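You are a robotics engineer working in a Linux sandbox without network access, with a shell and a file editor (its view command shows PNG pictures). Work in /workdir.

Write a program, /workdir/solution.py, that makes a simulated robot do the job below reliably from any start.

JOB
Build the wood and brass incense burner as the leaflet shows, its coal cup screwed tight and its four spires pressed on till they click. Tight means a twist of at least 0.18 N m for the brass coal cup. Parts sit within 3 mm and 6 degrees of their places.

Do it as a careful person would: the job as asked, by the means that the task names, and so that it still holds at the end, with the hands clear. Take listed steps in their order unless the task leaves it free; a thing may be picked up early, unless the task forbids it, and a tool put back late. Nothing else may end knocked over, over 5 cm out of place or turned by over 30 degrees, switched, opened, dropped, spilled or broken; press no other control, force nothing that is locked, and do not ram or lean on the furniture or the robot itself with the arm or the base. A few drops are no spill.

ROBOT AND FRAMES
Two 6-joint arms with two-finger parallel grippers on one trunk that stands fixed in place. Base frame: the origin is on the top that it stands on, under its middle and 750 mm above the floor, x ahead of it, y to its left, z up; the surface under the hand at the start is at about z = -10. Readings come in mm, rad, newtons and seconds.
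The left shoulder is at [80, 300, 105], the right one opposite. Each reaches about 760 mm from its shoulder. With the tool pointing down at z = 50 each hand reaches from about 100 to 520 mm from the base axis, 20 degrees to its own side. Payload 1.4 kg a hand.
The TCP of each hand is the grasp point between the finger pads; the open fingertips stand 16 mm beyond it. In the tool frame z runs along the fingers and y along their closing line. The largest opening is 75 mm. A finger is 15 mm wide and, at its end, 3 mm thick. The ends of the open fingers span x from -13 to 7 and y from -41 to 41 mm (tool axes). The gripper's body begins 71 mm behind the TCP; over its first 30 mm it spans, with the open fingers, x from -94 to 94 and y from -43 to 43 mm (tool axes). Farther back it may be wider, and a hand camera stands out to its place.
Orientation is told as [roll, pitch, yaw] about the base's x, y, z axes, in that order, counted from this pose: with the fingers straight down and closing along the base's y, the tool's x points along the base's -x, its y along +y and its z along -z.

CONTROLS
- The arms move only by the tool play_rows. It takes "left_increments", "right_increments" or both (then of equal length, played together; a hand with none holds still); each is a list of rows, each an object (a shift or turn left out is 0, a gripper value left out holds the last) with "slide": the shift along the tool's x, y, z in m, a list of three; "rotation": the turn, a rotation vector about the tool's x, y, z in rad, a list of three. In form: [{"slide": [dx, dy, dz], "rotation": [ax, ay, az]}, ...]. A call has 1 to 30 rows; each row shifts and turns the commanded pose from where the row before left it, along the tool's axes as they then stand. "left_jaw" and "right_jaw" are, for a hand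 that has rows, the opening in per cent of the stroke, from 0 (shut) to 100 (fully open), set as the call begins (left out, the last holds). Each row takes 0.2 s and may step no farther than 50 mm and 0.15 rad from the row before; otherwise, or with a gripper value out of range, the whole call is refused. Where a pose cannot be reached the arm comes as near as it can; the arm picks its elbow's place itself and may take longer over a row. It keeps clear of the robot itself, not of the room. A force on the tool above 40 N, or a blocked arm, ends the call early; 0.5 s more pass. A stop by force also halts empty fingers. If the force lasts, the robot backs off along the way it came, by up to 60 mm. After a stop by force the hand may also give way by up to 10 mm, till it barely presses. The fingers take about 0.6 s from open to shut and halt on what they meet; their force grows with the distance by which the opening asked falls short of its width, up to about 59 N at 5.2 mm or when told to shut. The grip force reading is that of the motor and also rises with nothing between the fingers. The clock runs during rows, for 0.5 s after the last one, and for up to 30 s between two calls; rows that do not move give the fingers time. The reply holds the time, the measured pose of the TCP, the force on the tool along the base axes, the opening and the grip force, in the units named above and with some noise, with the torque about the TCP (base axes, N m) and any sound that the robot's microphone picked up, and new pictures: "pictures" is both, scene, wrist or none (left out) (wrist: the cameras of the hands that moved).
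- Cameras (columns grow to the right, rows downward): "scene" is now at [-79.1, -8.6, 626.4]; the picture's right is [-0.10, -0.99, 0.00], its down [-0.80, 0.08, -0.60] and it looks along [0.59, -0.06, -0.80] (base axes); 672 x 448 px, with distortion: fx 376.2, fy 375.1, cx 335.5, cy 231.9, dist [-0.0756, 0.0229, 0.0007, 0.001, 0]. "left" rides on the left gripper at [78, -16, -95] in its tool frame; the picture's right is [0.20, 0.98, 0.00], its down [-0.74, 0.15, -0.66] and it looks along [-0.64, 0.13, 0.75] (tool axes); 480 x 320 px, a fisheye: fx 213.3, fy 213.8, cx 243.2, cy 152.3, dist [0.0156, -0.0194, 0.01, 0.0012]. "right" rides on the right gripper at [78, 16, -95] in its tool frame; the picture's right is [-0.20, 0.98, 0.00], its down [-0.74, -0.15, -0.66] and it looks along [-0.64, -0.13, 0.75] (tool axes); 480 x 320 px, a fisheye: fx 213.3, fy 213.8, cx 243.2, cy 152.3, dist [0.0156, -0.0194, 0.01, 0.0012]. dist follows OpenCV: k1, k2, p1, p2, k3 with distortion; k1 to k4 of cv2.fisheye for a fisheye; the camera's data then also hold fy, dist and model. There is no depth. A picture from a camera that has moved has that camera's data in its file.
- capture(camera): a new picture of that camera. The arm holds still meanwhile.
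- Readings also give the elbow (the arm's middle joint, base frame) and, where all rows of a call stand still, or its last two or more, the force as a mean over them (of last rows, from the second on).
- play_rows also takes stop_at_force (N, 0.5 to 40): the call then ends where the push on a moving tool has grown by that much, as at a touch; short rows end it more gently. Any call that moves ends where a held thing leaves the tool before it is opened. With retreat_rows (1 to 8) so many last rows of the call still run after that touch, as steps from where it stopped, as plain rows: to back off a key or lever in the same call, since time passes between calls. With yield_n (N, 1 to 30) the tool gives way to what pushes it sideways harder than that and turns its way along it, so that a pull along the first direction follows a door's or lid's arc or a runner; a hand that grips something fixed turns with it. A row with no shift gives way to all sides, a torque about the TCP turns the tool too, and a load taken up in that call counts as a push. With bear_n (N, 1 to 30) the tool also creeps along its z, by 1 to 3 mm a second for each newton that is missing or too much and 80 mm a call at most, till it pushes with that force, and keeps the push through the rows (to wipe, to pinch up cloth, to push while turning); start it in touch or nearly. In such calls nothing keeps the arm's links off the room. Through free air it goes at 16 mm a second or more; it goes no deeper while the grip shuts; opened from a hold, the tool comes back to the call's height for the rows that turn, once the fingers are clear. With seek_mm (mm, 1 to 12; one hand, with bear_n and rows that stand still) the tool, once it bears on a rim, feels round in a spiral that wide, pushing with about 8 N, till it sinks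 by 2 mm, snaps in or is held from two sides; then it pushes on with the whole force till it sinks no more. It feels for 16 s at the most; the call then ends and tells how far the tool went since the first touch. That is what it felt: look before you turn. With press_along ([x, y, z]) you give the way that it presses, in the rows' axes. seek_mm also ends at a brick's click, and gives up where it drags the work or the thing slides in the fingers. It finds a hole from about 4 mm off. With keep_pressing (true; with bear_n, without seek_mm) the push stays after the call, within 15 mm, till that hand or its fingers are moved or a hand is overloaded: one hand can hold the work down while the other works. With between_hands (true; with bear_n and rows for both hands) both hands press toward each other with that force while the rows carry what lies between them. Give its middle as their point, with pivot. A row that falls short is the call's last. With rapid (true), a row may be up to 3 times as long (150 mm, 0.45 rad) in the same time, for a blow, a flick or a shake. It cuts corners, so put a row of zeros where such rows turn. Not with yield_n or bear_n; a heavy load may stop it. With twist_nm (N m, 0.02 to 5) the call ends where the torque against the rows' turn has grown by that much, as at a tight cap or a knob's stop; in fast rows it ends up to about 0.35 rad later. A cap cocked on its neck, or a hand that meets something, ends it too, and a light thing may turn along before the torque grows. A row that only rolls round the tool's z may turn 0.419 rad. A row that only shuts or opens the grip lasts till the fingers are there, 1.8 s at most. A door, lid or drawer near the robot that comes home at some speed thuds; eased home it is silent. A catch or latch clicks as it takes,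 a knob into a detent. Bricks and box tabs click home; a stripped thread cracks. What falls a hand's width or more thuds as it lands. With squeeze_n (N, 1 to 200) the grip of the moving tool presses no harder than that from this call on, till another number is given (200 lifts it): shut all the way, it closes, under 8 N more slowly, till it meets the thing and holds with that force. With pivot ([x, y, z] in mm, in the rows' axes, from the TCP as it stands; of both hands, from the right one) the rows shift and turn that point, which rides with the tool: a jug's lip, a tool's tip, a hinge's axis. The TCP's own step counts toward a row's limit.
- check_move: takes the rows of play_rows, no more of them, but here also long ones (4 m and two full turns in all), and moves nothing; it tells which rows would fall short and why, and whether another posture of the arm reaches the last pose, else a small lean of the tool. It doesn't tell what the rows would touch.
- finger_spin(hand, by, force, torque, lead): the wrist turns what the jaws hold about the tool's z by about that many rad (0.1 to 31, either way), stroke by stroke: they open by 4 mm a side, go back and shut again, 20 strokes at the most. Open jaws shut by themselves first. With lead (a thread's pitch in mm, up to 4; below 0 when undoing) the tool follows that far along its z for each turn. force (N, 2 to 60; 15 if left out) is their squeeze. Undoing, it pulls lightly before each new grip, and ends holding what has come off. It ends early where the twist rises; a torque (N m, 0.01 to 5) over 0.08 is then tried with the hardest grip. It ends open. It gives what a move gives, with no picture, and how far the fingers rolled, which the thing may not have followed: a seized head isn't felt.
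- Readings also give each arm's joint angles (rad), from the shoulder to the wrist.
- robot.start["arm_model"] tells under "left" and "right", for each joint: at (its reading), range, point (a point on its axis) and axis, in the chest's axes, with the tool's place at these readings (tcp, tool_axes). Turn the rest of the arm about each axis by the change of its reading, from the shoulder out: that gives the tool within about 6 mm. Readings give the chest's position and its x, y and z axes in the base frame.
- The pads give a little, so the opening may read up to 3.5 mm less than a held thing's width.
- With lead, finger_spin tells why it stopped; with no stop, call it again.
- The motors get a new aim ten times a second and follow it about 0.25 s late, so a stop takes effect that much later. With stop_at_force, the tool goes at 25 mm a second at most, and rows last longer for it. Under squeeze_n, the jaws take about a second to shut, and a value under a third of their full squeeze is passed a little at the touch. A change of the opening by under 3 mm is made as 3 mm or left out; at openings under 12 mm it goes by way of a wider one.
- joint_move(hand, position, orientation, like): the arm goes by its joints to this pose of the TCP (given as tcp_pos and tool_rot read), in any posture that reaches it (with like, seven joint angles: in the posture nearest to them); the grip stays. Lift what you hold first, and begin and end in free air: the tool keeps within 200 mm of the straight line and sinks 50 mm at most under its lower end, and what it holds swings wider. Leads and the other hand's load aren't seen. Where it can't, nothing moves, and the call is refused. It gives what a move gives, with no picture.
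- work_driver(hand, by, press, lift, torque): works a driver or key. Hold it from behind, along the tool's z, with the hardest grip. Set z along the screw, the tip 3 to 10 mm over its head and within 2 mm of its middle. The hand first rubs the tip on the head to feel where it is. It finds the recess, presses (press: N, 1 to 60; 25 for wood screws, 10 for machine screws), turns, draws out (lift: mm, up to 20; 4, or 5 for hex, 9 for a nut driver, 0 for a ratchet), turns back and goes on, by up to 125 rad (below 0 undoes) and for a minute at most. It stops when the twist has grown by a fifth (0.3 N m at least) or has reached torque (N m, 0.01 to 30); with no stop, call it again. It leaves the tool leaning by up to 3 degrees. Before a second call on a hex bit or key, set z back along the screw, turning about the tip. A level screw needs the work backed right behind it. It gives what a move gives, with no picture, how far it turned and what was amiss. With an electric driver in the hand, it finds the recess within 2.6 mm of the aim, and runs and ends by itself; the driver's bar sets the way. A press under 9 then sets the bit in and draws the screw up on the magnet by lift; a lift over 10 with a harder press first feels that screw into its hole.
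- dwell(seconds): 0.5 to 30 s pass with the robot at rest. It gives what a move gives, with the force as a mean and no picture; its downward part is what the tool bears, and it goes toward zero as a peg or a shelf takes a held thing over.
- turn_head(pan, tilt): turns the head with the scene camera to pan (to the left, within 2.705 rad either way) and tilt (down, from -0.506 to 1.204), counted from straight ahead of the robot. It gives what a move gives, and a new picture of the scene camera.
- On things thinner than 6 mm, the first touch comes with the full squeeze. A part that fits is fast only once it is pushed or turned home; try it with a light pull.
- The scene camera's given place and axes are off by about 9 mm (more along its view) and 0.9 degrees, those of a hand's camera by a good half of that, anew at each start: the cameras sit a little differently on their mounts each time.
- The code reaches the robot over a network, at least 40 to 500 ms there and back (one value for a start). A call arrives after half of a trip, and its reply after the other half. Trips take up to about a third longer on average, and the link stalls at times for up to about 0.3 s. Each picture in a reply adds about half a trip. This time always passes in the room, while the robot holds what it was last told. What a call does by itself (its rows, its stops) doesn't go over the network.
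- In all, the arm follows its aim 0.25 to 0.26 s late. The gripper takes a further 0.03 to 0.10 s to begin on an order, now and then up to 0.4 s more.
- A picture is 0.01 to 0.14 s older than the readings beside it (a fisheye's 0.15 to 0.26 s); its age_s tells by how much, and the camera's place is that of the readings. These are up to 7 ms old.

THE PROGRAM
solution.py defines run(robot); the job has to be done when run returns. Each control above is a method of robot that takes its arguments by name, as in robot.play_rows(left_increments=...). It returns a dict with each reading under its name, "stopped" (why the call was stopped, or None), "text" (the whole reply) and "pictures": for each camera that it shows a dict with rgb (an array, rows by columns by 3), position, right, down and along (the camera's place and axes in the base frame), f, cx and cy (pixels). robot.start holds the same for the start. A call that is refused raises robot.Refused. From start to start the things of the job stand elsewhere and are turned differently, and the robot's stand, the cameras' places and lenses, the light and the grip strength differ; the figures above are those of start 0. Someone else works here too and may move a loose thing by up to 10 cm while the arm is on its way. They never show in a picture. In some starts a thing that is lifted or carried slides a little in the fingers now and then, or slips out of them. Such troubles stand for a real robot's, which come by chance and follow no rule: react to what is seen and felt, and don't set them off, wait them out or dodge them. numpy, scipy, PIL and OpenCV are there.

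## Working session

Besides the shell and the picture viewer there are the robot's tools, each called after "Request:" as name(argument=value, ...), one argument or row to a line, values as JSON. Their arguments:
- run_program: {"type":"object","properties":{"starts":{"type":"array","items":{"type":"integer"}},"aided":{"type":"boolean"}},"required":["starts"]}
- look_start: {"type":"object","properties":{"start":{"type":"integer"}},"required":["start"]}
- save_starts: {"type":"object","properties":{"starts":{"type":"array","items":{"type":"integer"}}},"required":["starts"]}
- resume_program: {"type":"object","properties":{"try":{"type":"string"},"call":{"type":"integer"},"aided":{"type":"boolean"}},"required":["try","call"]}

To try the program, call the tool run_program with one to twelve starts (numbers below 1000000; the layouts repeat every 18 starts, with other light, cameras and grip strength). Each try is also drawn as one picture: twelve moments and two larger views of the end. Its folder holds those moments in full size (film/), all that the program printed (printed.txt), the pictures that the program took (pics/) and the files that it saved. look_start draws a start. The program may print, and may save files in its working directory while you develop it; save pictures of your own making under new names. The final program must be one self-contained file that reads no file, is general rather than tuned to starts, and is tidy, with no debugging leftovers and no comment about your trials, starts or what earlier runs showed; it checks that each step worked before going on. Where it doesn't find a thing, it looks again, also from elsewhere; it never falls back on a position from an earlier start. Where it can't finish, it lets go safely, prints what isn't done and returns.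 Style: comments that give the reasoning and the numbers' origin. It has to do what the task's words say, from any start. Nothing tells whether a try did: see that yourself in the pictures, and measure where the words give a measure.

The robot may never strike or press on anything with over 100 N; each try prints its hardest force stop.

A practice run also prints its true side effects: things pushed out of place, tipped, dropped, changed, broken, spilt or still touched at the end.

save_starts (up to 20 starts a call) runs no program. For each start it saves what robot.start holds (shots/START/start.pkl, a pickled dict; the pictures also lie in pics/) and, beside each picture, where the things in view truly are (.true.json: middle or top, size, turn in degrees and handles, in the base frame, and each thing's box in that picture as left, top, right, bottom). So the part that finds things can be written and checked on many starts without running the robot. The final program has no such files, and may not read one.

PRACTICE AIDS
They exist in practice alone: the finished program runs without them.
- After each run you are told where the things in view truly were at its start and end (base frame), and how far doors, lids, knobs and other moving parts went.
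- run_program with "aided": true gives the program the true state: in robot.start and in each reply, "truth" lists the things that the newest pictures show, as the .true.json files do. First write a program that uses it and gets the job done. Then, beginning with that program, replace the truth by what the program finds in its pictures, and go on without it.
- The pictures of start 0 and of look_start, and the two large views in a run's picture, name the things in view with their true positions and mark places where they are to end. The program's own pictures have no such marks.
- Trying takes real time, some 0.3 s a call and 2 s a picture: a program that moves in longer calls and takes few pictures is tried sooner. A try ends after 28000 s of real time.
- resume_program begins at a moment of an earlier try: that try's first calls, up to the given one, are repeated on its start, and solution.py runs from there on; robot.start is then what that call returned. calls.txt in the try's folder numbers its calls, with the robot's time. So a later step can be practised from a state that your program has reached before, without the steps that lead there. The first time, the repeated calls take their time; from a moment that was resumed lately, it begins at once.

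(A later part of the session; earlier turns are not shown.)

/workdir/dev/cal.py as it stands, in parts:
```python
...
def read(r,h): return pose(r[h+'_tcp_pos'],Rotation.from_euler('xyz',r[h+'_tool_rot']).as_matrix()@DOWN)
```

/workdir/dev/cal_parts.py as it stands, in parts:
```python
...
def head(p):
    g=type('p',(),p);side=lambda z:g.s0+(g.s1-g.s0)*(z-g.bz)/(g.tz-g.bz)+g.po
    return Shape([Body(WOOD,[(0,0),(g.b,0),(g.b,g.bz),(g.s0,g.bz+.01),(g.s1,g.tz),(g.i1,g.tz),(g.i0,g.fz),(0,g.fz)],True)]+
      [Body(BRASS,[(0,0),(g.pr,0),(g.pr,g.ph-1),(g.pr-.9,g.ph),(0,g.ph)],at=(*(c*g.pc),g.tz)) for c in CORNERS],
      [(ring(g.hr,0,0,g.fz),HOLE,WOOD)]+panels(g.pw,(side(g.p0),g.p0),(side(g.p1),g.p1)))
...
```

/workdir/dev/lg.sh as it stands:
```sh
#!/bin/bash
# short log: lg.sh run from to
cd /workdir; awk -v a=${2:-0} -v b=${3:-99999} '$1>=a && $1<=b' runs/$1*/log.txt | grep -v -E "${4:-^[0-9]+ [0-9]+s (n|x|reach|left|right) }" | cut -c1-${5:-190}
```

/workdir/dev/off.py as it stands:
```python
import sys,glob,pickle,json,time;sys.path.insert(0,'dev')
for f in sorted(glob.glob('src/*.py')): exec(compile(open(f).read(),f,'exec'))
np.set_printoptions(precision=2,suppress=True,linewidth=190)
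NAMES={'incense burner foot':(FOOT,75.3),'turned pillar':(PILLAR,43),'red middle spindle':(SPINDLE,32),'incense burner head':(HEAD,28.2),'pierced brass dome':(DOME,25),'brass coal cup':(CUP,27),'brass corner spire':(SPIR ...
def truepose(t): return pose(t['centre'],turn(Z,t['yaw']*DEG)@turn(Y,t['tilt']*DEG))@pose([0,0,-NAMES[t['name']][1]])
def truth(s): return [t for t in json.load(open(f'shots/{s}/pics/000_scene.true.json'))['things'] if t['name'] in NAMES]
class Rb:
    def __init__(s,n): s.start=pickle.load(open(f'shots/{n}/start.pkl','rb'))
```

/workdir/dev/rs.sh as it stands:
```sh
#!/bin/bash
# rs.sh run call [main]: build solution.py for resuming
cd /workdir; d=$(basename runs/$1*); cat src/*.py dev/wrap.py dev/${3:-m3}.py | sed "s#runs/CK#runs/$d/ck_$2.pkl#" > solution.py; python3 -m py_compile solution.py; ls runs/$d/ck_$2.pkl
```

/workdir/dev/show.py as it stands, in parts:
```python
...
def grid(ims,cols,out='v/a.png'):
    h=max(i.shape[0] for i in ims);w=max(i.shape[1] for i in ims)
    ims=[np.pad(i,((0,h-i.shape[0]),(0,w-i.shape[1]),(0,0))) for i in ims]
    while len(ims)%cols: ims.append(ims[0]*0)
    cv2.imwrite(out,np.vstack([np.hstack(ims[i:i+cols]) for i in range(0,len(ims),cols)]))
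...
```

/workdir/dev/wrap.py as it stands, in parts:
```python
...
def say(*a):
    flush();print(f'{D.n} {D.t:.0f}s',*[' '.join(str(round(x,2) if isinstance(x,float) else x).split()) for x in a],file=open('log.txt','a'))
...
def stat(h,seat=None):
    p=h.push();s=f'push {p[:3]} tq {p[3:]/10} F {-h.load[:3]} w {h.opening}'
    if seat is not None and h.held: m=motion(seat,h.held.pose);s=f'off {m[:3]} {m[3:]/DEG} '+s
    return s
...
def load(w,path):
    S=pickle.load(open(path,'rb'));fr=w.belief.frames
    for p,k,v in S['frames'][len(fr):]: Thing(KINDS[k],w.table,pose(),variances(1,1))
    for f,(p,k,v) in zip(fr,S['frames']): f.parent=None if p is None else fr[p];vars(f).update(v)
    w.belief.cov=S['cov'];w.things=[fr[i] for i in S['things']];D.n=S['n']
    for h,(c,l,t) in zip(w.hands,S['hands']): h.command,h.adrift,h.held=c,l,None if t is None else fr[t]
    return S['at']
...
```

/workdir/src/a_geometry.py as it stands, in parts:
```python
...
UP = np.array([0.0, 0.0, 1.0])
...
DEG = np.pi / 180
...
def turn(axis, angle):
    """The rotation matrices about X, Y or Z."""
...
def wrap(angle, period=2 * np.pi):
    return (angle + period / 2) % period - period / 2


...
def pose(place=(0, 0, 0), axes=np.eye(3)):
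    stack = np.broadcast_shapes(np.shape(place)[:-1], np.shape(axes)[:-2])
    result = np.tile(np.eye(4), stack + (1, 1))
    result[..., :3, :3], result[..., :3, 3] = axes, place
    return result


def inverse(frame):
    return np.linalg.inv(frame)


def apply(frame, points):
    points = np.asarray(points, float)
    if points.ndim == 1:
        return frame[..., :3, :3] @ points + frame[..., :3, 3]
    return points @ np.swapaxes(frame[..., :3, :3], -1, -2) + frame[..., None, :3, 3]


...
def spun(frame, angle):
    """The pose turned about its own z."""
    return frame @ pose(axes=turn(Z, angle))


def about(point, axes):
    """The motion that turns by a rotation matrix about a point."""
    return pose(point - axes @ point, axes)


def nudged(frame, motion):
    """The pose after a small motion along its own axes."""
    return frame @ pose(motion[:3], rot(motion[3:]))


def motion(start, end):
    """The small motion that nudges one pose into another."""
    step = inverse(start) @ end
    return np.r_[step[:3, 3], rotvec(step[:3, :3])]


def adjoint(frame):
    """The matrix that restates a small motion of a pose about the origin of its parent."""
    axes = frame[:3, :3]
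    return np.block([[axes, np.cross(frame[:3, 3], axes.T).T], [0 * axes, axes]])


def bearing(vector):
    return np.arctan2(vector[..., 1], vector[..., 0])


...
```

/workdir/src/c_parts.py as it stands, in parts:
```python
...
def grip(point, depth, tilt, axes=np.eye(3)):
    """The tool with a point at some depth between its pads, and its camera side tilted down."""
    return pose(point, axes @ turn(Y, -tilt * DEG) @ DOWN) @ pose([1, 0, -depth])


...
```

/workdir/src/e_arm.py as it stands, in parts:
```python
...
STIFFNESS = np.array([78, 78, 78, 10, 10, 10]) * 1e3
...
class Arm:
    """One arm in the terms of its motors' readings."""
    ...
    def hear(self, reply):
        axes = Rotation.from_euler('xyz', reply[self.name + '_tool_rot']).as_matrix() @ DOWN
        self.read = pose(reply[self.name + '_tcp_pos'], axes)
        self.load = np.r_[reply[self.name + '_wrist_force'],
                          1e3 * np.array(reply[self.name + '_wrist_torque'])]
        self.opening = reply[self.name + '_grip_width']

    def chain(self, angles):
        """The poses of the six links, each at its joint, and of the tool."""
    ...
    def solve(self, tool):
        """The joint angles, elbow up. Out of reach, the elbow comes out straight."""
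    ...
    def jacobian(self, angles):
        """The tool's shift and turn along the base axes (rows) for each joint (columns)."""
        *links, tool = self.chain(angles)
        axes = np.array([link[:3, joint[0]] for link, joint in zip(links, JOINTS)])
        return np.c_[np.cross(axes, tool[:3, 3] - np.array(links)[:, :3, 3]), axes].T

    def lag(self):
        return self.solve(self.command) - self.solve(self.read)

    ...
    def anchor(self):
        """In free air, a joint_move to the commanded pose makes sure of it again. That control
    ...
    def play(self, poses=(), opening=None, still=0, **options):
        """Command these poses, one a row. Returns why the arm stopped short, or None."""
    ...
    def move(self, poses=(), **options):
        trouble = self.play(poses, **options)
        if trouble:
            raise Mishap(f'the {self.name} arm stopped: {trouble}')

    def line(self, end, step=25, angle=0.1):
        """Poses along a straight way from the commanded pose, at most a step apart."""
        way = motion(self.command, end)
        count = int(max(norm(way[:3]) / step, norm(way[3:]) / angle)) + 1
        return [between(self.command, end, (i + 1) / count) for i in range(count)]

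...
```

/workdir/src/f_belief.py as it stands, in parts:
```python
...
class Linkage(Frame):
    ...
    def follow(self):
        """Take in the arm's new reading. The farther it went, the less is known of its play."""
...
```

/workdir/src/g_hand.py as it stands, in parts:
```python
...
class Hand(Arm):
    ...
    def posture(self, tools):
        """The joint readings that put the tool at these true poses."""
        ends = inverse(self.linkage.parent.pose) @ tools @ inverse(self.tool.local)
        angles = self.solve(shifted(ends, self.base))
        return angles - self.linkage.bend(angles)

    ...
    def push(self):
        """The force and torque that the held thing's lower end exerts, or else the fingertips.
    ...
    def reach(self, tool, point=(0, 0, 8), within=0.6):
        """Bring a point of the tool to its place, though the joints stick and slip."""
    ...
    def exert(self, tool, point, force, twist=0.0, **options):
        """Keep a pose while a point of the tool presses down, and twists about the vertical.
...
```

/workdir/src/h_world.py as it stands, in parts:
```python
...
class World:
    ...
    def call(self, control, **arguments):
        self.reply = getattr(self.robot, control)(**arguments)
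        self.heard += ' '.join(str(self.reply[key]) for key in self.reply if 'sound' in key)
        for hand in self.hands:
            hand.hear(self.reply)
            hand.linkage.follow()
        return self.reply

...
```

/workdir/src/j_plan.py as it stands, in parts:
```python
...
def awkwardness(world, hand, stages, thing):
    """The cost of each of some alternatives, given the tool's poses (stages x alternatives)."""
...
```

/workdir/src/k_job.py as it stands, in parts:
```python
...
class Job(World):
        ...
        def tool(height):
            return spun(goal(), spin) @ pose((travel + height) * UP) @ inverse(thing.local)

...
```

Request:
resume_program(
  try="013_start4",
  call=213,
  aided=true,
)

```text
start 4: the program ran to its end; ended at 386 s after 67 calls; force stops 0; side effects: mab cup is still touched; picture: runs/018_start4/film.png
truly, at the start (base frame, mm): incense burner foot middle [284.0, -118.0, 68.0], turned 11.0 degrees; turned pillar middle [373.0, 164.0, 44.0], turned -90.0 degrees; turned pillar middle [373.0, 112.0, 44.0], turned -90.0 degrees; turned pillar middle [321.0, 164.0, 44.0], turned -90.0 degrees; turned pillar middle [321.0, 112.0, 44.0], turned -90.0 degrees; red middle spindle middle [359.0, 292.0, 24.0], turned -28.0 degrees; incense burner head middle [249.0, -399.0, 20.0], turned -147.0 degrees; pierced brass dome middle [513.0, -202.0, 17.0], turned 109.0 degrees; brass coal cup middle [522.0, -103.0, 19.0], turned 49.0 degrees; brass corner spire middle [335.0, -11.0, 0.0], turned -158.0 degrees; brass corner spire middle [323.0, 239.0, 0.0], turned 90.0 degrees; brass corner spire middle [158.0, 38.0, 0.0], turned 113.0 degrees; brass corner spire middle [310.0, 316.0, 0.0], turned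 32.0 degrees; pillar holder middle [347.0, 138.0, 2.0], turned -90.0 degrees; leaflet middle [597.0, 206.0, 125.0], turned -107.0 degrees; tin of brass polish middle [647.0, -496.0, 6.0], turned -84.0 degrees
truly, at the end (base frame, mm): incense burner foot middle [284.0, -118.0, 68.0], turned 11.0 degrees; turned pillar middle [320.0, -142.0, 78.0], turned -97.0 degrees; turned pillar middle [308.0, -83.0, 78.0], turned 176.0 degrees; turned pillar middle [261.0, -153.0, 78.0], turned -154.0 degrees; turned pillar middle [249.0, -94.0, 78.0], turned -94.0 degrees; red middle spindle middle [284.0, -118.0, 78.0], turned -88.0 degrees; incense burner head middle [285.0, -118.0, 138.0], turned 11.0 degrees; pierced brass dome middle [513.0, -202.0, 17.0], turned 109.0 degrees; brass coal cup middle [284.0, -118.0, 163.0], turned 86.0 degrees; brass corner spire middle [335.0, -11.0, 0.0], turned -158.0 degrees; brass corner spire middle [323.0, 239.0, 0.0], turned 90.0 degrees; brass corner spire middle [158.0, 38.0, 0.0], turned 113.0 degrees; brass corner spire middle [310.0, 316.0, 0.0], turned 32.0 degrees; pillar holder middle [346.0, 138.0, 2.0], turned -89.0 degrees
```

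```bash
cd /workdir && dev/lg.sh 018 224 999 'left|right \[' 150
```

```text
225 306s   pic4 r: head+75(0.1,-0.2)
228 317s   pic5 r: foot+97(14.7,0.1) pilla0+85(0.2,-0.3) pilla1?0 pilla2+0(0.4,-0.4) pilla3+94(0.6,0.2) spind?0 head+61(0.1,-0.1)
229 317s   pic6 s: foot+87(0.0,0.0) pilla0?0 pilla1+85(0.0,-0.0) pilla2?0 pilla3+0(0.1,-0.1) spind?0 head+62(0.4,-0.0)
232 321s reach 3 [-1.3 -0.1 0.3] push [-0. 0.1 0.3]
233 321s   pic7 r: foot+97(1.2,-0.0) pilla0+93(0.4,-0.3) pilla1?0 pilla2+0(0.1,-0.1) pilla3+92(0.1,0.0) spind?0 head+60(0.0,-0.0)
235 324s reach 2 [-0.1 -0. 0. ] push [ 0.5 0.2 -0.6]
235 324s lower off [ 0.1 -0. 36.2] [ 0.1 -0.1 0. ] push [ 0.5 0.2 -0.6] tq [1.6 0.8 3.1] F [ 1.1 -0.2 1.8] w 12.9 sd [0.6 0.7 0.7 0.3 0.2 0.3]
236 325s n off [-0.2 -1.2 32.2] [-0.2 -0. 0.1] push [ 0.1 0.2 -0.1] tq [ 0.2 1.5 -1.4] F [ 0.3 -0.1 0.8] w 12.9
237 326s n off [-0.5 0.8 31.2] [ 0.1 -0. 0.1] push [ 0.7 0.4 -0.9] tq [ 1.4 1.4 -1.7] F [-0.7 0.1 0.3] w 12.9
238 328s n off [ 0.8 -0.4 29.1] [-0. -0.1 -0.1] push [ 0.6 0.4 -0.8] tq [ 1.4 0.8 -2.5] F [ 0.3 -0.8 1.2] w 12.9
239 329s n off [ 0.2 -0.6 15. ] [-0.1 0. -0.1] push [ 0.7 0.5 -1. ] tq [ 1.5 0.9 -1.3] F [-0.1 -1.9 0.5] w 12.9
240 330s n off [-0.1 -0.2 10.9] [-0.1 0. -0.1] push [ 0.3 0.3 -0.5] tq [1.6 1.9 2.1] F [-0.6 0.1 1.8] w 12.9
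241 331s n off [ 0.4 -0.1 8.7] [-0. -0.1 -0.1] push [ 0.4 0.3 -0.7] tq [2.2 1.6 3.7] F [-0.5 -0.8 1.2] w 12.9
242 333s n off [ 0.7 -0.5 5.9] [ 0.4 0.3 -0.1] push [ 0.6 0.3 -0.7] tq [ 0.2 -1. 1.3] F [-0.1 -0.5 1.2] w 12.9
243 334s n off [-0.3 0.2 2.2] [0.2 0.2 0.2] push [ 0.8 0.2 -0.6] tq [-0.5 -1.4 -0.8] F [-0.9 -0.9 1.5] w 12.9
244 335s n off [-0.2 0.1 0.4] [ 0.1 -0. 0.1] push [ 1.3 0.4 -1.3] tq [-0.6 -2.2 -4.5] F [-1.8 -0.6 -0.6] w 12.9
245 336s n off [1.1 1. 0.3] [ 0.1 -0.4 0.2] push [ 1.8 0.7 -2.3] tq [ 0.3 -2.5 -7.6] F [ 1.2 -0.1 -1.1] w 12.9
246 338s n off [ 1.3 -0.1 0.3] [ 0.4 -0.5 0. ] push [ 2.7 1.1 -3.7] tq [ -1.7 -2.5 -11.2] F [3.1 1.6 0.2] w 12.9
246 338s lowered 0.33 off [ 1.3 -0.1 0.3] [ 0.4 -0.5 0. ] push [ 2.7 1.1 -3.7] tq [ -1.7 -2.5 -11.2] F [3.1 1.6 0.2] w 12.9
250 342s   pic8 r: foot+95(1.4,0.6) head+68(0.5,0.8) pilla0+91(0.1,-0.2) pilla1?0 pilla2+0(0.1,-0.1) pilla3+90(0.0,0.0) spind?0
250 342s confirmed head None [ 0.8 -0. 0.1 0.1 0.2 0.5]
250 342s MOUNT cup
250 342s plan cup right 0.14 None 0.06
252 351s   pic9 r: cup+77(2.3,-0.7) dome+95(0.8,1.8)
254 353s   pic10 r: cup+63(0.9,-0.9) dome+92(0.0,0.6)
261 359s reach 6 [-0.7 0.2 -0.5] push [-0.1 0.1 0.7]
262 359s   pic11 r: cup+61(1.3,-0.9)
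263 361s reach 1 [-0.1 0.9 0.6] push [-0.4 0.1 1. ]
264 363s grasp right cup tilt 28.3 push [-0.3 0.1 -0.6] tq [ 0. 0.1 -2.1] F [-1. -0.6 -0.4] w 54.6
266 366s   pic12 r: cup+66(0.2,-0.5)
269 374s   pic13 r: foot+95(2.1,0.4) head+69(0.5,0.3) pilla0?0 pilla1?0 pilla2?0 pilla3?86 spind?0 cup-37
270 374s   pic14 s: foot+86(0.0,0.1) head+67(0.2,0.1) pilla0?0 pilla1?0 pilla2?74 pilla3?0 spind?0 cup-13
271 376s reach 1 [ 0.6 1.2 -0. ] push [ 0.1 0.2 -0.2]
272 376s   pic15 r: foot+96(0.8,0.1) head+69(0.1,-0.0) pilla0?0 pilla1?0 pilla2?0 pilla3?84 spind?0 cup-38
273 378s reach 1 [-0.2 0.3 -0.3] push [ 0. 0.3 -0.4]
273 378s lower off [-0.2 -0.2 14.5] [-0.2 0. -0.1] push [ 0. 0.3 -0.4] tq [-0.4 -2.7 -3. ] F [-0.7 -0.8 -0.2] w 54.6 sd [1. 0.9 0.8 0.5 0.7 5.4]
274 379s n off [ 1.1 1.1 10.7] [-0.2 -0.2 0.2] push [-0.1 0. 0.1] tq [-0.3 -0. -2.3] F [-0.5 -0.3 0.4] w 54.6
275 381s n off [ 0. 0.3 10.2] [-0.1 -0.2 0. ] push [ 0.2 0.3 -0.9] tq [-0.4 -0.6 -3.2] F [-0.3 -0.8 0.5] w 54.6
276 382s n off [-0.2 0.2 8.8] [-0. -0.1 -0.1] push [ 0.4 0.5 -1.6] tq [-0.7 -1. -2.4] F [-0.4 0.7 -1.7] w 54.6
277 383s n off [-0.5 1. 4.4] [ 0.3 0.3 -0. ] push [ 0.3 0.3 -0.8] tq [-0.4 -0.7 -0.9] F [-0.4 -2.2 0.4] w 54.6
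278 384s n off [-0.1 0.7 4.2] [ 0.1 0.1 -0.1] push [ 0.8 0.8 -2.1] tq [ 1.7 -2.4 0.3] F [-0.5 -2. -1.4] w 54.6
279 386s n off [0.3 0.4 4. ] [-0.3 -0.4 -0. ] push [ 1.2 1.1 -3.6] tq [ 1.2 -2.7 -0.3] F [-0.3 -1.2 -4.5] w 54.6
279 386s lowered 4.04 off [0.3 0.4 4. ] [-0.3 -0.4 -0. ] push [ 1.2 1.1 -3.6] tq [ 1.2 -2.7 -0.3] F [-0.3 -1.2 -4.5] w 54.6
280 386s   pic16 r: foot+96(0.5,0.3) head+73(0.2,0.2) pilla0?0 pilla1?0 pilla2?0 pilla3+77(0.0,-0.0) cup-32 spind?0
280 386s END
```

```bash
cd /workdir && python3 - <<'E'
import cv2,sys,glob;sys.path.insert(0,'dev');from show import grid
r=lambda n:cv2.imread(f'runs/018_start4/ov_{n:03d}.jpg')
grid([r(12)[200:640,280:700],r(15)[200:640,280:700],cv2.resize(r(14)[330:476,640:780],None,fx=3,fy=3)],3)
E
```

```text
(no output)
```

View /workdir/v/a.png

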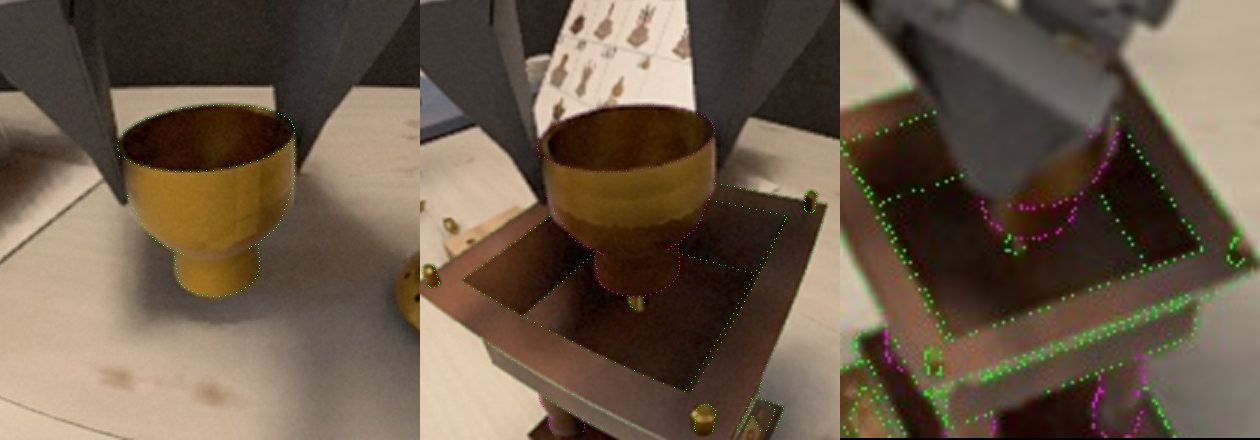

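```bash
cd /workdir && cat > dev/m4.py <<'E'
def main(w):
    at=load(w,'/workdir/runs/CK');h,cup,head,seat=w.hands[at[1]],w.things[at[2]],w.things[at[3]],at[4]
    S=head.pose@seat;hold=inverse(cup.local);A=np.arange(-180,181,10)*DEG
    c=awkwardness(w,h,[spun(S,A)@hold],cup);say(c)
    ok=A[c<3];lo,hi=ok.min(),ok.max();say(lo/DEG,hi/DEG);lo=max(lo,hi-200*DEG)
    z=4;a=0;pt=cup.local[:3,3]
    def T(a,z): return spun(S,a)@pose(z*UP)@hold
    def arc(a,b,z,f,step,**k):
        As=np.linspace(a,b,int(abs(a-b)/step)+2)[1:];Q=h.posture(T(As,z));P=[]
        for q in Q:
            t=h.chain(q)[-1];g=(adjoint(pose(-t[:3,:3]@pt))@h.jacobian(q)/STIFFNESS).T
            P.append(h.chain(q-g[:,2]*f)[-1])
        return h.play(h.line(P[0])+P[1:],**k)
    h.move(opening=0,still=2,squeeze_n=8)
    for i in range(14):
        tr=arc(a,lo,z,2,.1,twist_nm=0.15);m=motion(S,cup.pose);say('stroke',i,stat(h,S),w.reply[h.name+'_grasp_force'],h.load[3:])
        a=bearing((inverse(S)@cup.pose)[:3,0])
        if tr: break
        h.move(opening=72,still=2);arc(a,hi,z,0,.14);a=hi;h.reach(T(a,z),pt,1.2)
        if i%2==0: say([ (t['centre'],t['yaw']) for t in w.robot.capture(camera=h.name)['truth'] if 'cup' in t['name'] or 'foot' in t['name']])
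        h.move(opening=0,still=6,squeeze_n=8)
    def tr(): return [ (t['centre'][2],t['yaw']) for t in w.robot.capture(camera=h.name)['truth'] if 'cup' in t['name'] or 'foot' in t['name']]
    say(tr())
    h.move(opening=72,still=2);arc(a,(hi+lo)/2+.5,z,0,.14);a=(hi+lo)/2+.5;h.reach(T(a,0),pt,1.2);h.anchor();h.move(opening=0,still=6,squeeze_n=40);say(tr())
    for tq in (50,100,150,200,250,300,300,300,400,400,500,500,700,700,900,900,1200,1200):
        h.exert(T(bearing((inverse(S)@cup.pose)[:3,0]),0),pt,12,-tq);say(tq,stat(h,S),h.load[5],tr())
E
dev/rs.sh 018 279 m4; tail -2 runs/018*/calls.txt
```

```text
runs/018_start4/ck_279.pkl
279 385.5 s play_rows
280 385.6 s capture
```

Request:
resume_program(
  try="018_start4",
  call=279,
  aided=true,
)

```text
start 4: the program ran to its end; ended at 606 s after 106 calls; force stops 0; side effects: mab cup is still touched; picture: runs/019_start4/film.png
truly, at the start (base frame, mm): incense burner foot middle [284.0, -118.0, 68.0], turned 11.0 degrees; turned pillar middle [373.0, 164.0, 44.0], turned -90.0 degrees; turned pillar middle [373.0, 112.0, 44.0], turned -90.0 degrees; turned pillar middle [321.0, 164.0, 44.0], turned -90.0 degrees; turned pillar middle [321.0, 112.0, 44.0], turned -90.0 degrees; red middle spindle middle [359.0, 292.0, 24.0], turned -28.0 degrees; incense burner head middle [249.0, -399.0, 20.0], turned -147.0 degrees; pierced brass dome middle [513.0, -202.0, 17.0], turned 109.0 degrees; brass coal cup middle [522.0, -103.0, 19.0], turned 49.0 degrees; brass corner spire middle [335.0, -11.0, 0.0], turned -158.0 degrees; brass corner spire middle [323.0, 239.0, 0.0], turned 90.0 degrees; brass corner spire middle [158.0, 38.0, 0.0], turned 113.0 degrees; brass corner spire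 middle [310.0, 316.0, 0.0], turned 32.0 degrees; pillar holder middle [347.0, 138.0, 2.0], turned -90.0 degrees; leaflet middle [597.0, 206.0, 125.0], turned -107.0 degrees; tin of brass polish middle [647.0, -496.0, 6.0], turned -84.0 degrees
truly, at the end (base frame, mm): incense burner foot middle [286.0, -118.0, 68.0], turned 10.0 degrees; turned pillar middle [320.0, -143.0, 78.0], turned -99.0 degrees; turned pillar middle [311.0, -83.0, 78.0], turned 174.0 degrees; turned pillar middle [261.0, -152.0, 78.0], turned -156.0 degrees; turned pillar middle [251.0, -93.0, 78.0], turned -96.0 degrees; red middle spindle middle [286.0, -117.0, 78.0], turned -89.0 degrees; incense burner head middle [286.0, -118.0, 138.0], turned 8.0 degrees; pierced brass dome middle [513.0, -202.0, 17.0], turned 109.0 degrees; brass coal cup middle [286.0, -118.0, 159.0], turned 33.0 degrees; brass corner spire middle [335.0, -11.0, 0.0], turned -158.0 degrees; brass corner spire middle [323.0, 239.0, 0.0], turned 90.0 degrees; brass corner spire middle [158.0, 38.0, 0.0], turned 113.0 degrees; brass corner spire middle [310.0, 316.0, 0.0], turned 32.0 degrees; pillar holder middle [346.0, 138.0, 2.0], turned -89.0 degrees
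```

```bash
cd /workdir && dev/lg.sh 019 224 999 'left \[|right \[|pic' 260
```

```text
279 0s [inf inf inf inf inf inf inf inf inf 1.4 0.6 0.5 0.5 0.5 0.4 0.4 0.2 0.1 0.1 0.2 0.3 0.5 0.7 1. 2.2 inf inf inf inf inf inf inf inf inf inf inf inf]
279 0s -90.0 60.0
281 393s stroke 0 off [2.1 0.6 2.6] [ 0.8 -0.4 -89. ] push [-0.3 -0.4 -3. ] tq [ -3.9 -1.1 -25.5] F [-1. -0.2 -0.2] w 54.9 7.9 [-190. 210. 20.]
284 400s reach 1 [-0.6 0.5 -0.2] push [-0.3 0.3 -1.4]
285 400s [([284.0, -118.0, 68.0], 11.0), ([284.0, -118.0, 163.0], -4.0)]
287 412s stroke 1 off [2.5 0.8 2. ] [ 0.7 -0.2 -89.5] push [-0.2 -0.4 -2.5] tq [ -1.8 -0. -12.8] F [-1.1 -0.7 -5.1] w 54.9 6.7 [ 80. 100. 60.]
291 420s reach 2 [-0.8 -0.5 -1. ] push [-0.1 -0. -0.9]
293 432s stroke 2 off [1.9 0.3 3.2] [ 0.6 -0.4 -89.7] push [-0.1 -0.4 -3.2] tq [ -2.3 -0.3 -10.1] F [ 0.5 1. -2.7] w 54.9 10.6 [-80. 60. 60.]
296 438s reach 1 [ 0.6 -0.3 -0.3] push [-0.2 -0.1 -0.3]
297 438s [([284.0, -118.0, 68.0], 11.0), ([284.0, -118.0, 162.0], 58.0)]
299 450s stroke 3 off [2.3 0. 1. ] [ 0.6 -0.2 -89.5] push [-0.5 -0.4 -1.9] tq [ -2.3 0.2 -15.2] F [-1.1 -0.2 -4. ] w 54.6 5.3 [ 0. 70. 110.]
303 458s reach 2 [-0.2 -0.1 0.5] push [-0.4 -0. 0.2]
305 469s stroke 4 off [ 2.2 1.3 -3.2] [ 0.9 0.2 -89.9] push [-0.7 -0.5 0.2] tq [-3.4 1.5 -9.6] F [-0.5 1.6 0.8] w 53.2 7.3 [ 60. 0. -10.]
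308 476s reach 1 [-0.9 -0.5 0.2] push [-0.2 -0.2 -0.1]
309 476s [([284.0, -118.0, 68.0], 11.0), ([284.0, -118.0, 161.0], 131.0)]
311 486s stroke 5 off [2.2 0.1 2.2] [ 0.5 -0.6 -89.1] push [-0.4 -0.4 -2.7] tq [ -2.7 1.1 -21.6] F [ 0.7 1. -3.1] w 53.2 11.1 [-110. 180. 10.]
314 493s reach 1 [-0.4 -0.5 0.6] push [-0.4 -0.5 0.6]
316 503s stroke 6 off [ 1.6 -1.2 1.4] [ 0.6 -0.6 -89.3] push [-0.7 -0.4 -2.1] tq [ -4.7 -0.4 -24.5] F [-0.6 1.5 -1.9] w 53.2 5.5 [-120. 130. 10.]
319 510s reach 1 [-0.3 -0. 0.5] push [-0.5 -0.6 1. ]
320 510s [([285.0, -118.0, 68.0], 11.0), ([285.0, -118.0, 161.0], -168.0)]
322 520s stroke 7 off [ 2.3 -0.6 0.8] [ 0.8 -0.8 -89.2] push [-0.7 -0.5 -1.9] tq [ -5.1 0.6 -26.5] F [-0.1 -1.2 -3.3] w 53.2 5.9 [-110. 80. 10.]
325 527s reach 1 [-0.4 -0.3 0.4] push [-0.4 -0.6 1.4]
327 537s stroke 8 off [ 1.4 -1.7 1.1] [ 0.5 -0.8 -89.1] push [-0.9 -0.4 -2. ] tq [ -5.3 -0. -29.9] F [-1.3 -1. -5.3] w 53.2 5.9 [-100. 90. 30.]
330 544s reach 1 [-0.7 0.4 0.1] push [-0.3 -0.9 1.7]
331 544s [([285.0, -118.0, 68.0], 11.0), ([285.0, -118.0, 160.0], -108.0)]
333 553s stroke 9 off [ 1.7 -1.1 -1.1] [ 0.5 -0.5 -89.1] push [-1.1 -0.4 -0.8] tq [ -5. 1.4 -29.2] F [ 0.1 2. -0. ] w 53.2 5.7 [-100. 150. 50.]
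339 563s reach 4 [-0.9 -0.6 -0.3] push [-0.5 -1.1 2.3]
341 572s !! {'stopped': 'stopped in row 11 (right hand): the torque grew by the amount asked; the commanded pose is now the measured one', 'stopped in row 11 (right hand)': 'the torque grew by the amount asked; the commanded pose is now the measured one'}
341 572s stroke 10 off [ 2. -0.4 1.4] [-0.6 -0.7 5.9] push [ 0. -0. -1.5] tq [-0. 0. 0.] F [ 0.3 -1.1 -0.4] w 53.5 6.4 [ 0. 30. 10.]
342 572s [(68.0, 11.0), (159.0, 48.0)]
347 577s reach 3 [0.5 0.2 1.8] push [-0.2 -0.2 -0. ]
349 580s [(68.0, 11.0), (159.0, 48.0)]
351 583s 50 off [-1.4 2. -0.9] [ 0.6 0.3 13.6] push [ 0.2 0. -11.8] tq [ 0. -0.3 -5.2] F [-1.7 -0.7 -9.8] w 54.0 120.0 [(68.0, 11.0), (159.0, 48.0)]
353 584s 100 off [-1.2 2.1 -0.9] [ 0.6 0.3 13.5] push [ 0.2 0.1 -11.8] tq [ 0.5 0.1 -7.7] F [ -0.6 -0.5 -10.4] w 54.0 20.0 [(68.0, 11.0), (159.0, 48.0)]
355 586s 150 off [-1.6 1.6 -0.9] [ 0.6 0.3 13.2] push [ 0.2 0.1 -11.8] tq [ -0.1 -0.3 -12.3] F [ 0.3 -1. -9.5] w 54.0 0.0 [(68.0, 11.0), (159.0, 48.0)]
357 587s 200 off [-1.6 1.6 -0.9] [ 0.6 0.3 13.2] push [ 0.2 0.1 -11.8] tq [ -0.3 -0.5 -21.6] F [ 0.2 0.1 -10.6] w 54.0 60.0 [(68.0, 11.0), (159.0, 48.0)]
359 588s 250 off [-1.7 1.5 -0.9] [ 0.6 0.1 13.1] push [ 0.2 0.1 -11.8] tq [ -1. -0.5 -24.7] F [ -0.8 -0.7 -11.5] w 54.0 100.0 [(68.0, 11.0), (159.0, 48.0)]
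361 589s 300 off [-1.8 1.1 -0.7] [ 0.6 0.1 13. ] push [ 0.2 0.1 -11.8] tq [ -1.2 -0.8 -30.9] F [ -0.3 -0.3 -11.1] w 54.0 10.0 [(68.0, 11.0), (159.0, 48.0)]
363 590s 300 off [-1.7 1.1 -0.7] [ 0.6 0.1 13. ] push [ 0.2 0.1 -11.8] tq [ -1.1 -0.9 -32.9] F [ -0. -0.2 -11.1] w 54.0 40.0 [(68.0, 11.0), (159.0, 48.0)]
365 592s 300 off [-1.7 1.1 -0.7] [ 0.6 0.1 13. ] push [ 0.2 0.1 -11.8] tq [ -1.1 -0.9 -32.8] F [ 1.3 -0.2 -10.5] w 54.0 70.0 [(68.0, 11.0), (159.0, 48.0)]
367 593s 400 off [-1.4 1.4 -0.8] [ 0.5 0.2 12.3] push [ 0.2 -0.1 -11.8] tq [ 0.1 0.8 -26.9] F [ 0.8 0.3 -9.4] w 53.8 120.0 [(68.0, 11.0), (159.0, 47.0)]
369 594s 400 off [-1.7 1.4 -0.8] [ 0.6 0.4 11.6] push [ 0.2 0. -11.7] tq [ 1. 0.3 -28.1] F [ 2.3 0.2 -11.1] w 53.8 160.0 [(68.0, 11.0), (159.0, 47.0)]
371 595s 500 off [-1.8 1.3 -0.8] [ 0.6 0.3 10.6] push [ 0.2 -0. -11.7] tq [ 0.5 0.6 -32.2] F [ 2.4 0.2 -9.4] w 54.0 140.0 [(68.0, 11.0), (159.0, 46.0)]
373 597s 500 off [-1.6 1.4 -0.8] [0.7 0.3 9.8] push [ 0.3 -0.1 -11.7] tq [ 0.6 0.3 -35.1] F [ 0.2 -0.8 -9.6] w 54.0 120.0 [(68.0, 11.0), (159.0, 45.0)]
375 598s 700 off [-2. 1.2 -0.8] [0.7 0.6 8. ] push [ 0.3 -0.1 -11.7] tq [ 2.8 1.3 -36.8] F [ 1.1 -1. -11. ] w 53.8 160.0 [(68.0, 11.0), (159.0, 43.0)]
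377 600s 700 off [-1.8 1. -0.8] [0.7 0.4 6.2] push [ 0.3 -0.1 -11.7] tq [ 1.8 1.1 -36.4] F [ 1.4 -0.9 -11. ] w 53.8 90.0 [(68.0, 11.0), (159.0, 42.0)]
379 601s 900 off [-1.9 1. -0.9] [1. 0.5 4. ] push [ 0.3 -0.3 -11.6] tq [ 2.8 0.5 -50. ] F [ 2.2 -1.3 -8.6] w 53.8 120.0 [(68.0, 10.0), (159.0, 40.0)]
381 603s 900 off [-1.7 1. -0.9] [1. 0.4 1.5] push [ 0.4 -0.3 -11.6] tq [ 2.5 0.8 -43.1] F [ 0.4 -1.8 -10.2] w 53.8 180.0 [(68.0, 10.0), (159.0, 37.0)]
383 604s 1200 off [-1.2 1.2 -1.1] [ 1.4 -0.1 -3.1] push [ 0.6 -0.8 -11.4] tq [ 2. 1.5 -38.5] F [ 0.3 -1.7 -10.1] w 53.8 180.0 [(68.0, 10.0), (159.0, 34.0)]
385 606s 1200 off [-1.8 1.9 -1.8] [ 1.4 0.2 -7.5] push [ 0.7 -0.8 -11.3] tq [ 2.7 1.7 -39.9] F [ 2.1 -2.3 -9.8] w 53.2 190.0 [(68.0, 10.0), (159.0, 33.0)]
385 606s END
```

```bash
cd /workdir && cat > dev/tq.py <<'E'
exec(open('dev/off.py').read())
R=pickle.load(open(glob.glob(f'runs/{sys.argv[1]}*')[0]+'/rec.pkl','rb'))
class L: reply=R[0][2]
a=Arm(L,'right',-1);on=False
for i,(n,k,r) in enumerate(R):
    if n!='play_rows': continue
    a.hear(r)
    for row in k[a.name+'_increments']: a.command=nudged(a.command,np.r_[np.array(row['slide'])*1e3,row['rotation']])
    if r['stopped']: a.command=a.read;on=True
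    if on: print(i,'lag',a.lag()/DEG,'K lag',(a.lag()*STIFFNESS/1e3),'Jt',-a.jacobian(a.solve(a.read)).T@a.load/1e3,r['right_grasp_force'])
print(a.solve(a.read))
E
python3 dev/tq.py 019
```

```text
62 lag [0. 0. 0. 0. 0. 0.] K lag [0. 0. 0. 0. 0. 0.] Jt [-0.31  0.05  0.18  0.1  -0.2   0.04] 6.4
64 lag [-0.16 -0.07  0.09 -0.11  0.09  0.06] K lag [-0.21 -0.1   0.13 -0.02  0.02  0.01] Jt [-0.07  0.03  0.24  0.21 -0.06 -0.03] 0.1
65 lag [-0.38  0.1  -0.29  0.11  0.29  0.16] K lag [-0.52  0.13 -0.4   0.02  0.05  0.03] Jt [-0.37 -0.18 -0.39 -0.18 -0.17  0.03] 0.2
66 lag [-0.13 -0.05  0.22 -0.5   0.2  -0.03] K lag [-0.17 -0.07  0.29 -0.09  0.04 -0.  ] Jt [-0.15  0.47  0.66  0.19 -0.08  0.  ] 0.0
67 lag [ 0.11 -0.15 -0.11 -0.25  0.01 -0.18] K lag [ 0.14 -0.2  -0.15 -0.04  0.   -0.03] Jt [ 0.24  0.28  0.94  0.59  0.09 -0.07] 0.1
68 lag [ 0.1  -0.22 -0.42 -0.1  -0.01 -0.13] K lag [ 0.14 -0.3  -0.57 -0.02 -0.   -0.02] Jt [-0.34 -0.53 -1.16 -0.65 -0.11  0.07] 0.0
69 lag [ 0.1  -0.29  0.18 -0.63 -0.21 -0.03] K lag [ 0.14 -0.39  0.25 -0.11 -0.04 -0.01] Jt [-0.13  0.32  0.24  0.12  0.02 -0.04] 35.9
71 lag [-0.02  2.    2.52  3.89 -1.52 -0.31] K lag [-0.03  2.72  3.43  0.68 -0.27 -0.05] Jt [ 0.03  2.41  3.32  1.   -0.29 -0.1 ] 35.4
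73 lag [-0.12  1.99  2.49  3.83 -1.54 -0.41] K lag [-0.16  2.71  3.39  0.67 -0.27 -0.07] Jt [-0.02  2.66  3.33  0.81 -0.24 -0.02] 34.9
75 lag [-0.01  1.97  2.51  3.83 -1.66 -0.69] K lag [-0.02  2.68  3.42  0.67 -0.29 -0.12] Jt [-0.28  2.63  3.15  0.82 -0.28 -0.04] 35.3
77 lag [-0.02  1.93  2.55  3.77 -1.89 -1.19] K lag [-0.03  2.63  3.47  0.66 -0.33 -0.21] Jt [-0.07  2.93  3.35  0.72 -0.15 -0.11] 34.9
79 lag [ 0.05  2.02  2.45  3.87 -2.09 -1.35] K lag [ 0.06  2.74  3.34  0.68 -0.36 -0.24] Jt [-0.11  3.09  3.89  1.11 -0.15 -0.2 ] 34.9
81 lag [ 0.07  1.96  2.56  3.83 -2.27 -1.69] K lag [ 0.1   2.66  3.48  0.67 -0.4  -0.29] Jt [-0.02  3.19  3.8   1.09 -0.11 -0.15] 34.9
83 lag [ 0.07  1.93  2.58  3.8  -2.31 -1.79] K lag [ 0.09  2.62  3.52  0.66 -0.4  -0.31] Jt [-0.09  3.24  3.77  1.04 -0.12 -0.18] 34.7
85 lag [ 0.07  1.93  2.58  3.8  -2.31 -1.79] K lag [ 0.09  2.62  3.52  0.66 -0.4  -0.31] Jt [-0.35  3.14  3.37  0.73 -0.22 -0.16] 35.2
87 lag [-0.23  2.09  2.39  4.09 -2.12 -1.42] K lag [-0.32  2.85  3.25  0.71 -0.37 -0.25] Jt [-0.2   2.82  3.04  0.68 -0.13 -0.21] 35.0
89 lag [-0.27  1.88  2.64  3.87 -1.99 -1.49] K lag [-0.36  2.57  3.59  0.68 -0.35 -0.26] Jt [-0.53  3.42  3.41  0.57 -0.33 -0.2 ] 35.5
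91 lag [-0.27  1.99  2.51  3.99 -2.15 -1.69] K lag [-0.37  2.71  3.41  0.7  -0.38 -0.3 ] Jt [-0.53  3.2   3.1   0.67 -0.1  -0.33] 35.1
93 lag [-0.27  1.91  2.61  3.96 -2.25 -1.84] K lag [-0.37  2.6   3.55  0.69 -0.39 -0.32] Jt [-0.34  2.89  3.42  1.07 -0.15 -0.27] 35.2
95 lag [-0.63  1.82  2.73  3.96 -2.04 -1.88] K lag [-0.86  2.48  3.72  0.69 -0.36 -0.33] Jt [-0.59  3.19  3.63  0.9  -0.33 -0.21] 34.9
97 lag [-0.5   1.9   2.63  4.11 -2.11 -1.86] K lag [-0.68  2.59  3.57  0.72 -0.37 -0.32] Jt [-0.55  3.34  3.72  0.97 -0.08 -0.27] 35.4
99 lag [-0.64  1.62  2.92  3.96 -2.5  -2.53] K lag [-0.87  2.21  3.97  0.69 -0.44 -0.44] Jt [-0.81  2.77  2.92  0.74 -0.23 -0.24] 34.9
101 lag [-0.63  1.74  2.79  4.1  -2.38 -2.12] K lag [-0.86  2.36  3.8   0.72 -0.41 -0.37] Jt [-0.66  2.92  3.63  1.16 -0.19 -0.3 ] 35.3
103 lag [-0.74  1.9   2.55  4.57 -2.8  -1.67] K lag [-1.01  2.58  3.47  0.8  -0.49 -0.29] Jt [-0.62  2.86  3.59  1.14 -0.29 -0.22] 33.7
105 lag [-0.87  1.83  2.55  4.43 -2.64 -1.7 ] K lag [-1.18  2.49  3.48  0.77 -0.46 -0.3 ] Jt [-1.09  2.86  3.32  0.89 -0.37 -0.22] 30.9
[ 0.65 -0.21  1.81  1.05  0.1   0.19]
```

```bash
cd /workdir && python3 - <<'E'
import pickle,numpy as np
R=pickle.load(open('runs/019_start4/rec.pkl','rb'))
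print([t for t in R[-1][2]['truth'] if 'cup' in t['name']])
print([l for l in R[-2][2]['text'].split('\n') if not l.startswith(('left','chest'))])
E
ls runs/019_start4 | grep -v ov_; cat runs/019_start4/printed.txt
cat > dev/m4.py <<'E'
def main(w):
    at=load(w,'/workdir/runs/CK');h,cup,head,seat=w.hands[at[1]],w.things[at[2]],w.things[at[3]],at[4]
    S=head.pose@seat;hold=inverse(cup.local);pt=cup.local[:3,3]
    h.linkage.follow();h.command=h.read;h.adrift=True;h.move(opening=72,still=3);h.anchor()
    def tr(): return [ (t['yaw']) for t in w.robot.capture(camera=h.name)['truth'] if 'cup' in t['name'] or 'foot' in t['name']]
    def T(a,z): return spun(S,a)@pose(z*UP)@hold
    h.reach(T(.2,0),pt,1);h.adrift=True;h.anchor()
    h.move(opening=0,still=6,squeeze_n=200)
    T0=h.tool.pose
    for f,tq in [(0,0),(15,0),(15,100),(15,200),(15,300),(15,400),(15,0),(15,-100),(15,0)]:
        h.exert(T0,pt,f,-tq);w.call('dwell',seconds=3);say(tq,'Klag',h.lag()*STIFFNESS/10,'Jt',-h.jacobian(h.solve(h.read)).T@h.load/10,'Tz',h.load[5],h.push()[5],tr())
    for tw in (.1,.15,.2,.2,.25,.3,.35,.4,.5,.6):
        h.exert(h.tool.pose,pt,15);a0=bearing(cup.pose[:3,0]);c=apply(h.read,pt)
        q=h.solve(h.command);P=[]
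        for a in np.arange(1,31)*.015: P.append(h.chain(q+h.posture(about(S[:3,3],turn(Z,-a))@h.tool.pose)-h.solve(h.read))[-1])
        r=h.play(P,twist_nm=tw);say('tw',tw,r and r[:18],wrap(bearing(cup.pose[:3,0])-a0)/DEG,h.load[5],h.push()[5],h.opening,tr())
E
dev/rs.sh 018 279 m4
```

```text
[{'name': 'brass coal cup', 'centre': [286.0, -118.0, 159.0], 'size': [55.0, 55.0, 54.0], 'yaw': 33.0, 'tilt': 0, 'foot_top_z': [132.0, 186.0]}]
['time_s: 606.2', 'right_tcp_pos: [284.2, -118.6, 184.4]', 'right_tool_rot: [-0.004, -0.504, 0.871]', 'right_wrist_force: [-2.1, 2.3, 9.8]', 'right_wrist_torque: [-0.15, -0.38, 0.19]', 'right_grip_width: 53.2', 'right_grasp_force: 30.9', 'right_joint angles: [0.649, -0.208, 0.0, 1.806, 1.047, 1.468, -0.194]', 'right_elbow: [33.0, -321.1, 363.0]', "right joints allow a turn about the tool's z of: [2.269, -1.92]", 'head pan, tilt: [-0.213, 0.993]']
calls.txt
film
film.png
log.txt
ov
pics
printed.txt
rec.pkl
solution.py
runs/018_start4/ck_279.pkl
```

Request:
resume_program(
  try="019_start4",
  call=347,
  aided=true,
)

```text
start 4: the program ran to its end; ended at 703 s after 62 calls; force stops 0; side effects: mab cup is still touched; picture: runs/020_start4/film.png
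truly, at the start (base frame, mm): incense burner foot middle [284.0, -118.0, 68.0], turned 11.0 degrees; turned pillar middle [373.0, 164.0, 44.0], turned -90.0 degrees; turned pillar middle [373.0, 112.0, 44.0], turned -90.0 degrees; turned pillar middle [321.0, 164.0, 44.0], turned -90.0 degrees; turned pillar middle [321.0, 112.0, 44.0], turned -90.0 degrees; red middle spindle middle [359.0, 292.0, 24.0], turned -28.0 degrees; incense burner head middle [249.0, -399.0, 20.0], turned -147.0 degrees; pierced brass dome middle [513.0, -202.0, 17.0], turned 109.0 degrees; brass coal cup middle [522.0, -103.0, 19.0], turned 49.0 degrees; brass corner spire middle [335.0, -11.0, 0.0], turned -158.0 degrees; brass corner spire middle [323.0, 239.0, 0.0], turned 90.0 degrees; brass corner spire middle [158.0, 38.0, 0.0], turned 113.0 degrees; brass corner spire middle [310.0, 316.0, 0.0], turned 32.0 degrees; pillar holder middle [347.0, 138.0, 2.0], turned -90.0 degrees; leaflet middle [597.0, 206.0, 125.0], turned -107.0 degrees; tin of brass polish middle [647.0, -496.0, 6.0], turned -84.0 degrees
truly, at the end (base frame, mm): incense burner foot middle [284.0, -114.0, 68.0], turned 12.0 degrees; turned pillar middle [261.0, -149.0, 78.0], turned -154.0 degrees; turned pillar middle [249.0, -91.0, 78.0], turned -94.0 degrees; red middle spindle middle [285.0, -114.0, 79.0], turned -87.0 degrees; incense burner head middle [285.0, -115.0, 138.0], turned 10.0 degrees; pierced brass dome middle [513.0, -202.0, 17.0], turned 109.0 degrees; brass coal cup middle [284.0, -114.0, 159.0], turned 15.0 degrees; brass corner spire middle [335.0, -11.0, 0.0], turned -158.0 degrees; brass corner spire middle [323.0, 239.0, 0.0], turned 90.0 degrees; brass corner spire middle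 [158.0, 38.0, 0.0], turned 113.0 degrees; brass corner spire middle [310.0, 316.0, 0.0], turned 32.0 degrees; pillar holder middle [346.0, 138.0, 2.0], turned -89.0 degrees
```

```bash
cd /workdir && dev/lg.sh 020 224 999 'left \[|right \[|pic|torque grew' 200
```

```text
282 580s reach 1 [0.9 0.2 0.5] push [ 0.1 -0. -1.2]
287 588s 0 Klag [ 1. -39.2 -45.5 -10.5 2.9 1.3] Jt [ 12.6 -60.7 -50.9 -13. 5.7 5.4] Tz -20.0 10.85 [11.0, 48.0]
290 596s 0 Klag [ 6.7 362. 396.5 94.9 -25.7 -2. ] Jt [ 9.5 364.6 423.1 99.4 -17.6 -5. ] Tz -10.0 1.44 [11.0, 48.0]
293 601s 100 Klag [ 13.4 347.7 402.8 89.8 -29.3 -9.5] Jt [ -4.3 372.1 406.1 85.1 -34.2 2.7] Tz -30.0 -80.38 [11.0, 48.0]
296 606s 200 Klag [ 7.2 347. 403.4 90.3 -32.8 -16.8] Jt [ -4.3 356.9 381.2 78.8 -38.4 -3.6] Tz 60.0 -159.57 [11.0, 48.0]
299 610s 300 Klag [ -3. 350.7 399.6 91.4 -35.3 -21.8] Jt [ 12.1 367.4 394.5 79.9 -26.3 -4.7] Tz 40.0 -215.03 [11.0, 48.0]
302 615s 400 Klag [ -4.4 351. 403.6 90.5 -40.2 -29.1] Jt [-22. 345.4 379.9 84.7 -39.3 -11.2] Tz 120.0 -296.62 [11.0, 48.0]
305 621s 0 Klag [ 3. 348.8 405.6 89.2 -25.3 2.6] Jt [-11.7 343.6 364.9 64.5 -31.2 3.7] Tz -30.0 38.11 [11.0, 49.0]
308 625s -100 Klag [ 15.2 350.6 403.2 90.3 -23.3 9.7] Jt [ 13.5 367.9 426.1 102.3 -13.5 -3.4] Tz -50.0 115.34 [11.0, 49.0]
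311 630s 0 Klag [ 16.7 360.6 394.6 91.9 -26. 1.7] Jt [ -8.3 359.2 398.7 84. -26.4 4.4] Tz -80.0 34.96 [11.0, 49.0]
314 633s tw 0.1 stopped in row 3 ( -0.37 -20.0 0.29 53.2 [11.0, 48.0]
317 639s tw 0.15 stopped in row 4 ( -1.25 -50.0 0.28 53.2 [11.0, 47.0]
320 644s tw 0.2 stopped in row 3 ( -0.25 0.0 0.27 53.2 [11.0, 47.0]
323 652s tw 0.2 stopped in row 8 ( -4.27 0.0 0.26 53.2 [12.0, 43.0]
326 662s tw 0.25 stopped in row 11 -7.22 0.0 0.2 53.2 [12.0, 36.0]
329 668s tw 0.3 stopped in row 6 ( -1.85 0.0 0.18 53.2 [12.0, 34.0]
332 677s tw 0.35 stopped in row 9 ( -5.14 20.0 0.15 53.2 [12.0, 29.0]
335 684s tw 0.4 stopped in row 7 ( -2.45 -10.0 0.15 53.2 [13.0, 27.0]
338 692s tw 0.5 stopped in row 7 ( -2.94 20.0 0.12 53.2 [13.0, 24.0]
341 703s tw 0.6 stopped in row 16 -8.84 20.0 0.06 52.9 [12.0, 15.0]
341 703s END
```

```bash
cd /workdir && cat > dev/m4.py <<'E'
def main(w):
    at=load(w,'/workdir/runs/CK');h,cup,head,seat=w.hands[at[1]],w.things[at[2]],w.things[at[3]],at[4]
    S=head.pose@seat;hold=grip(UP*44,4,17);cup.local=inverse(hold);pt=cup.local[:3,3]
    h.linkage.follow();h.command=h.read;h.adrift=True;h.move(opening=72,still=3);h.anchor()
    def tr(): return [ (t['yaw']) for t in w.robot.capture(camera=h.name)['truth'] if 'cup' in t['name'] or 'foot' in t['name']]
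    def T(a,z): return spun(S,a)@pose(z*UP)@hold
    h.reach(T(.7,0),pt,1);h.adrift=True;h.anchor()
    h.move(opening=0,still=6,squeeze_n=200)
    for tq in [0,200,400,400,600,600,600,800,800,800,1000,1000,1000,1200,1200,1200,1400,1400,1400,1600,1600,1600,2000,2000,2000,2400,2400]:
        a=bearing((inverse(S)@cup.pose)[:3,0])
        if a<-1.4: break
        h.exert(T(a,0),pt,20,-tq);L=[];H=w.heard
        for _ in range(6): w.call('dwell',seconds=.5);L.append(h.load)
        L=np.mean(L,0);say(tq,bearing((inverse(S)@cup.pose)[:3,0])/DEG,'Klag',h.lag()*STIFFNESS/10,'Jt',-h.jacobian(h.solve(h.read)).T@L/10,'T',L[3:],tr(),h.opening)
E
dev/rs.sh 018 279 m4
```

```text
runs/018_start4/ck_279.pkl
```

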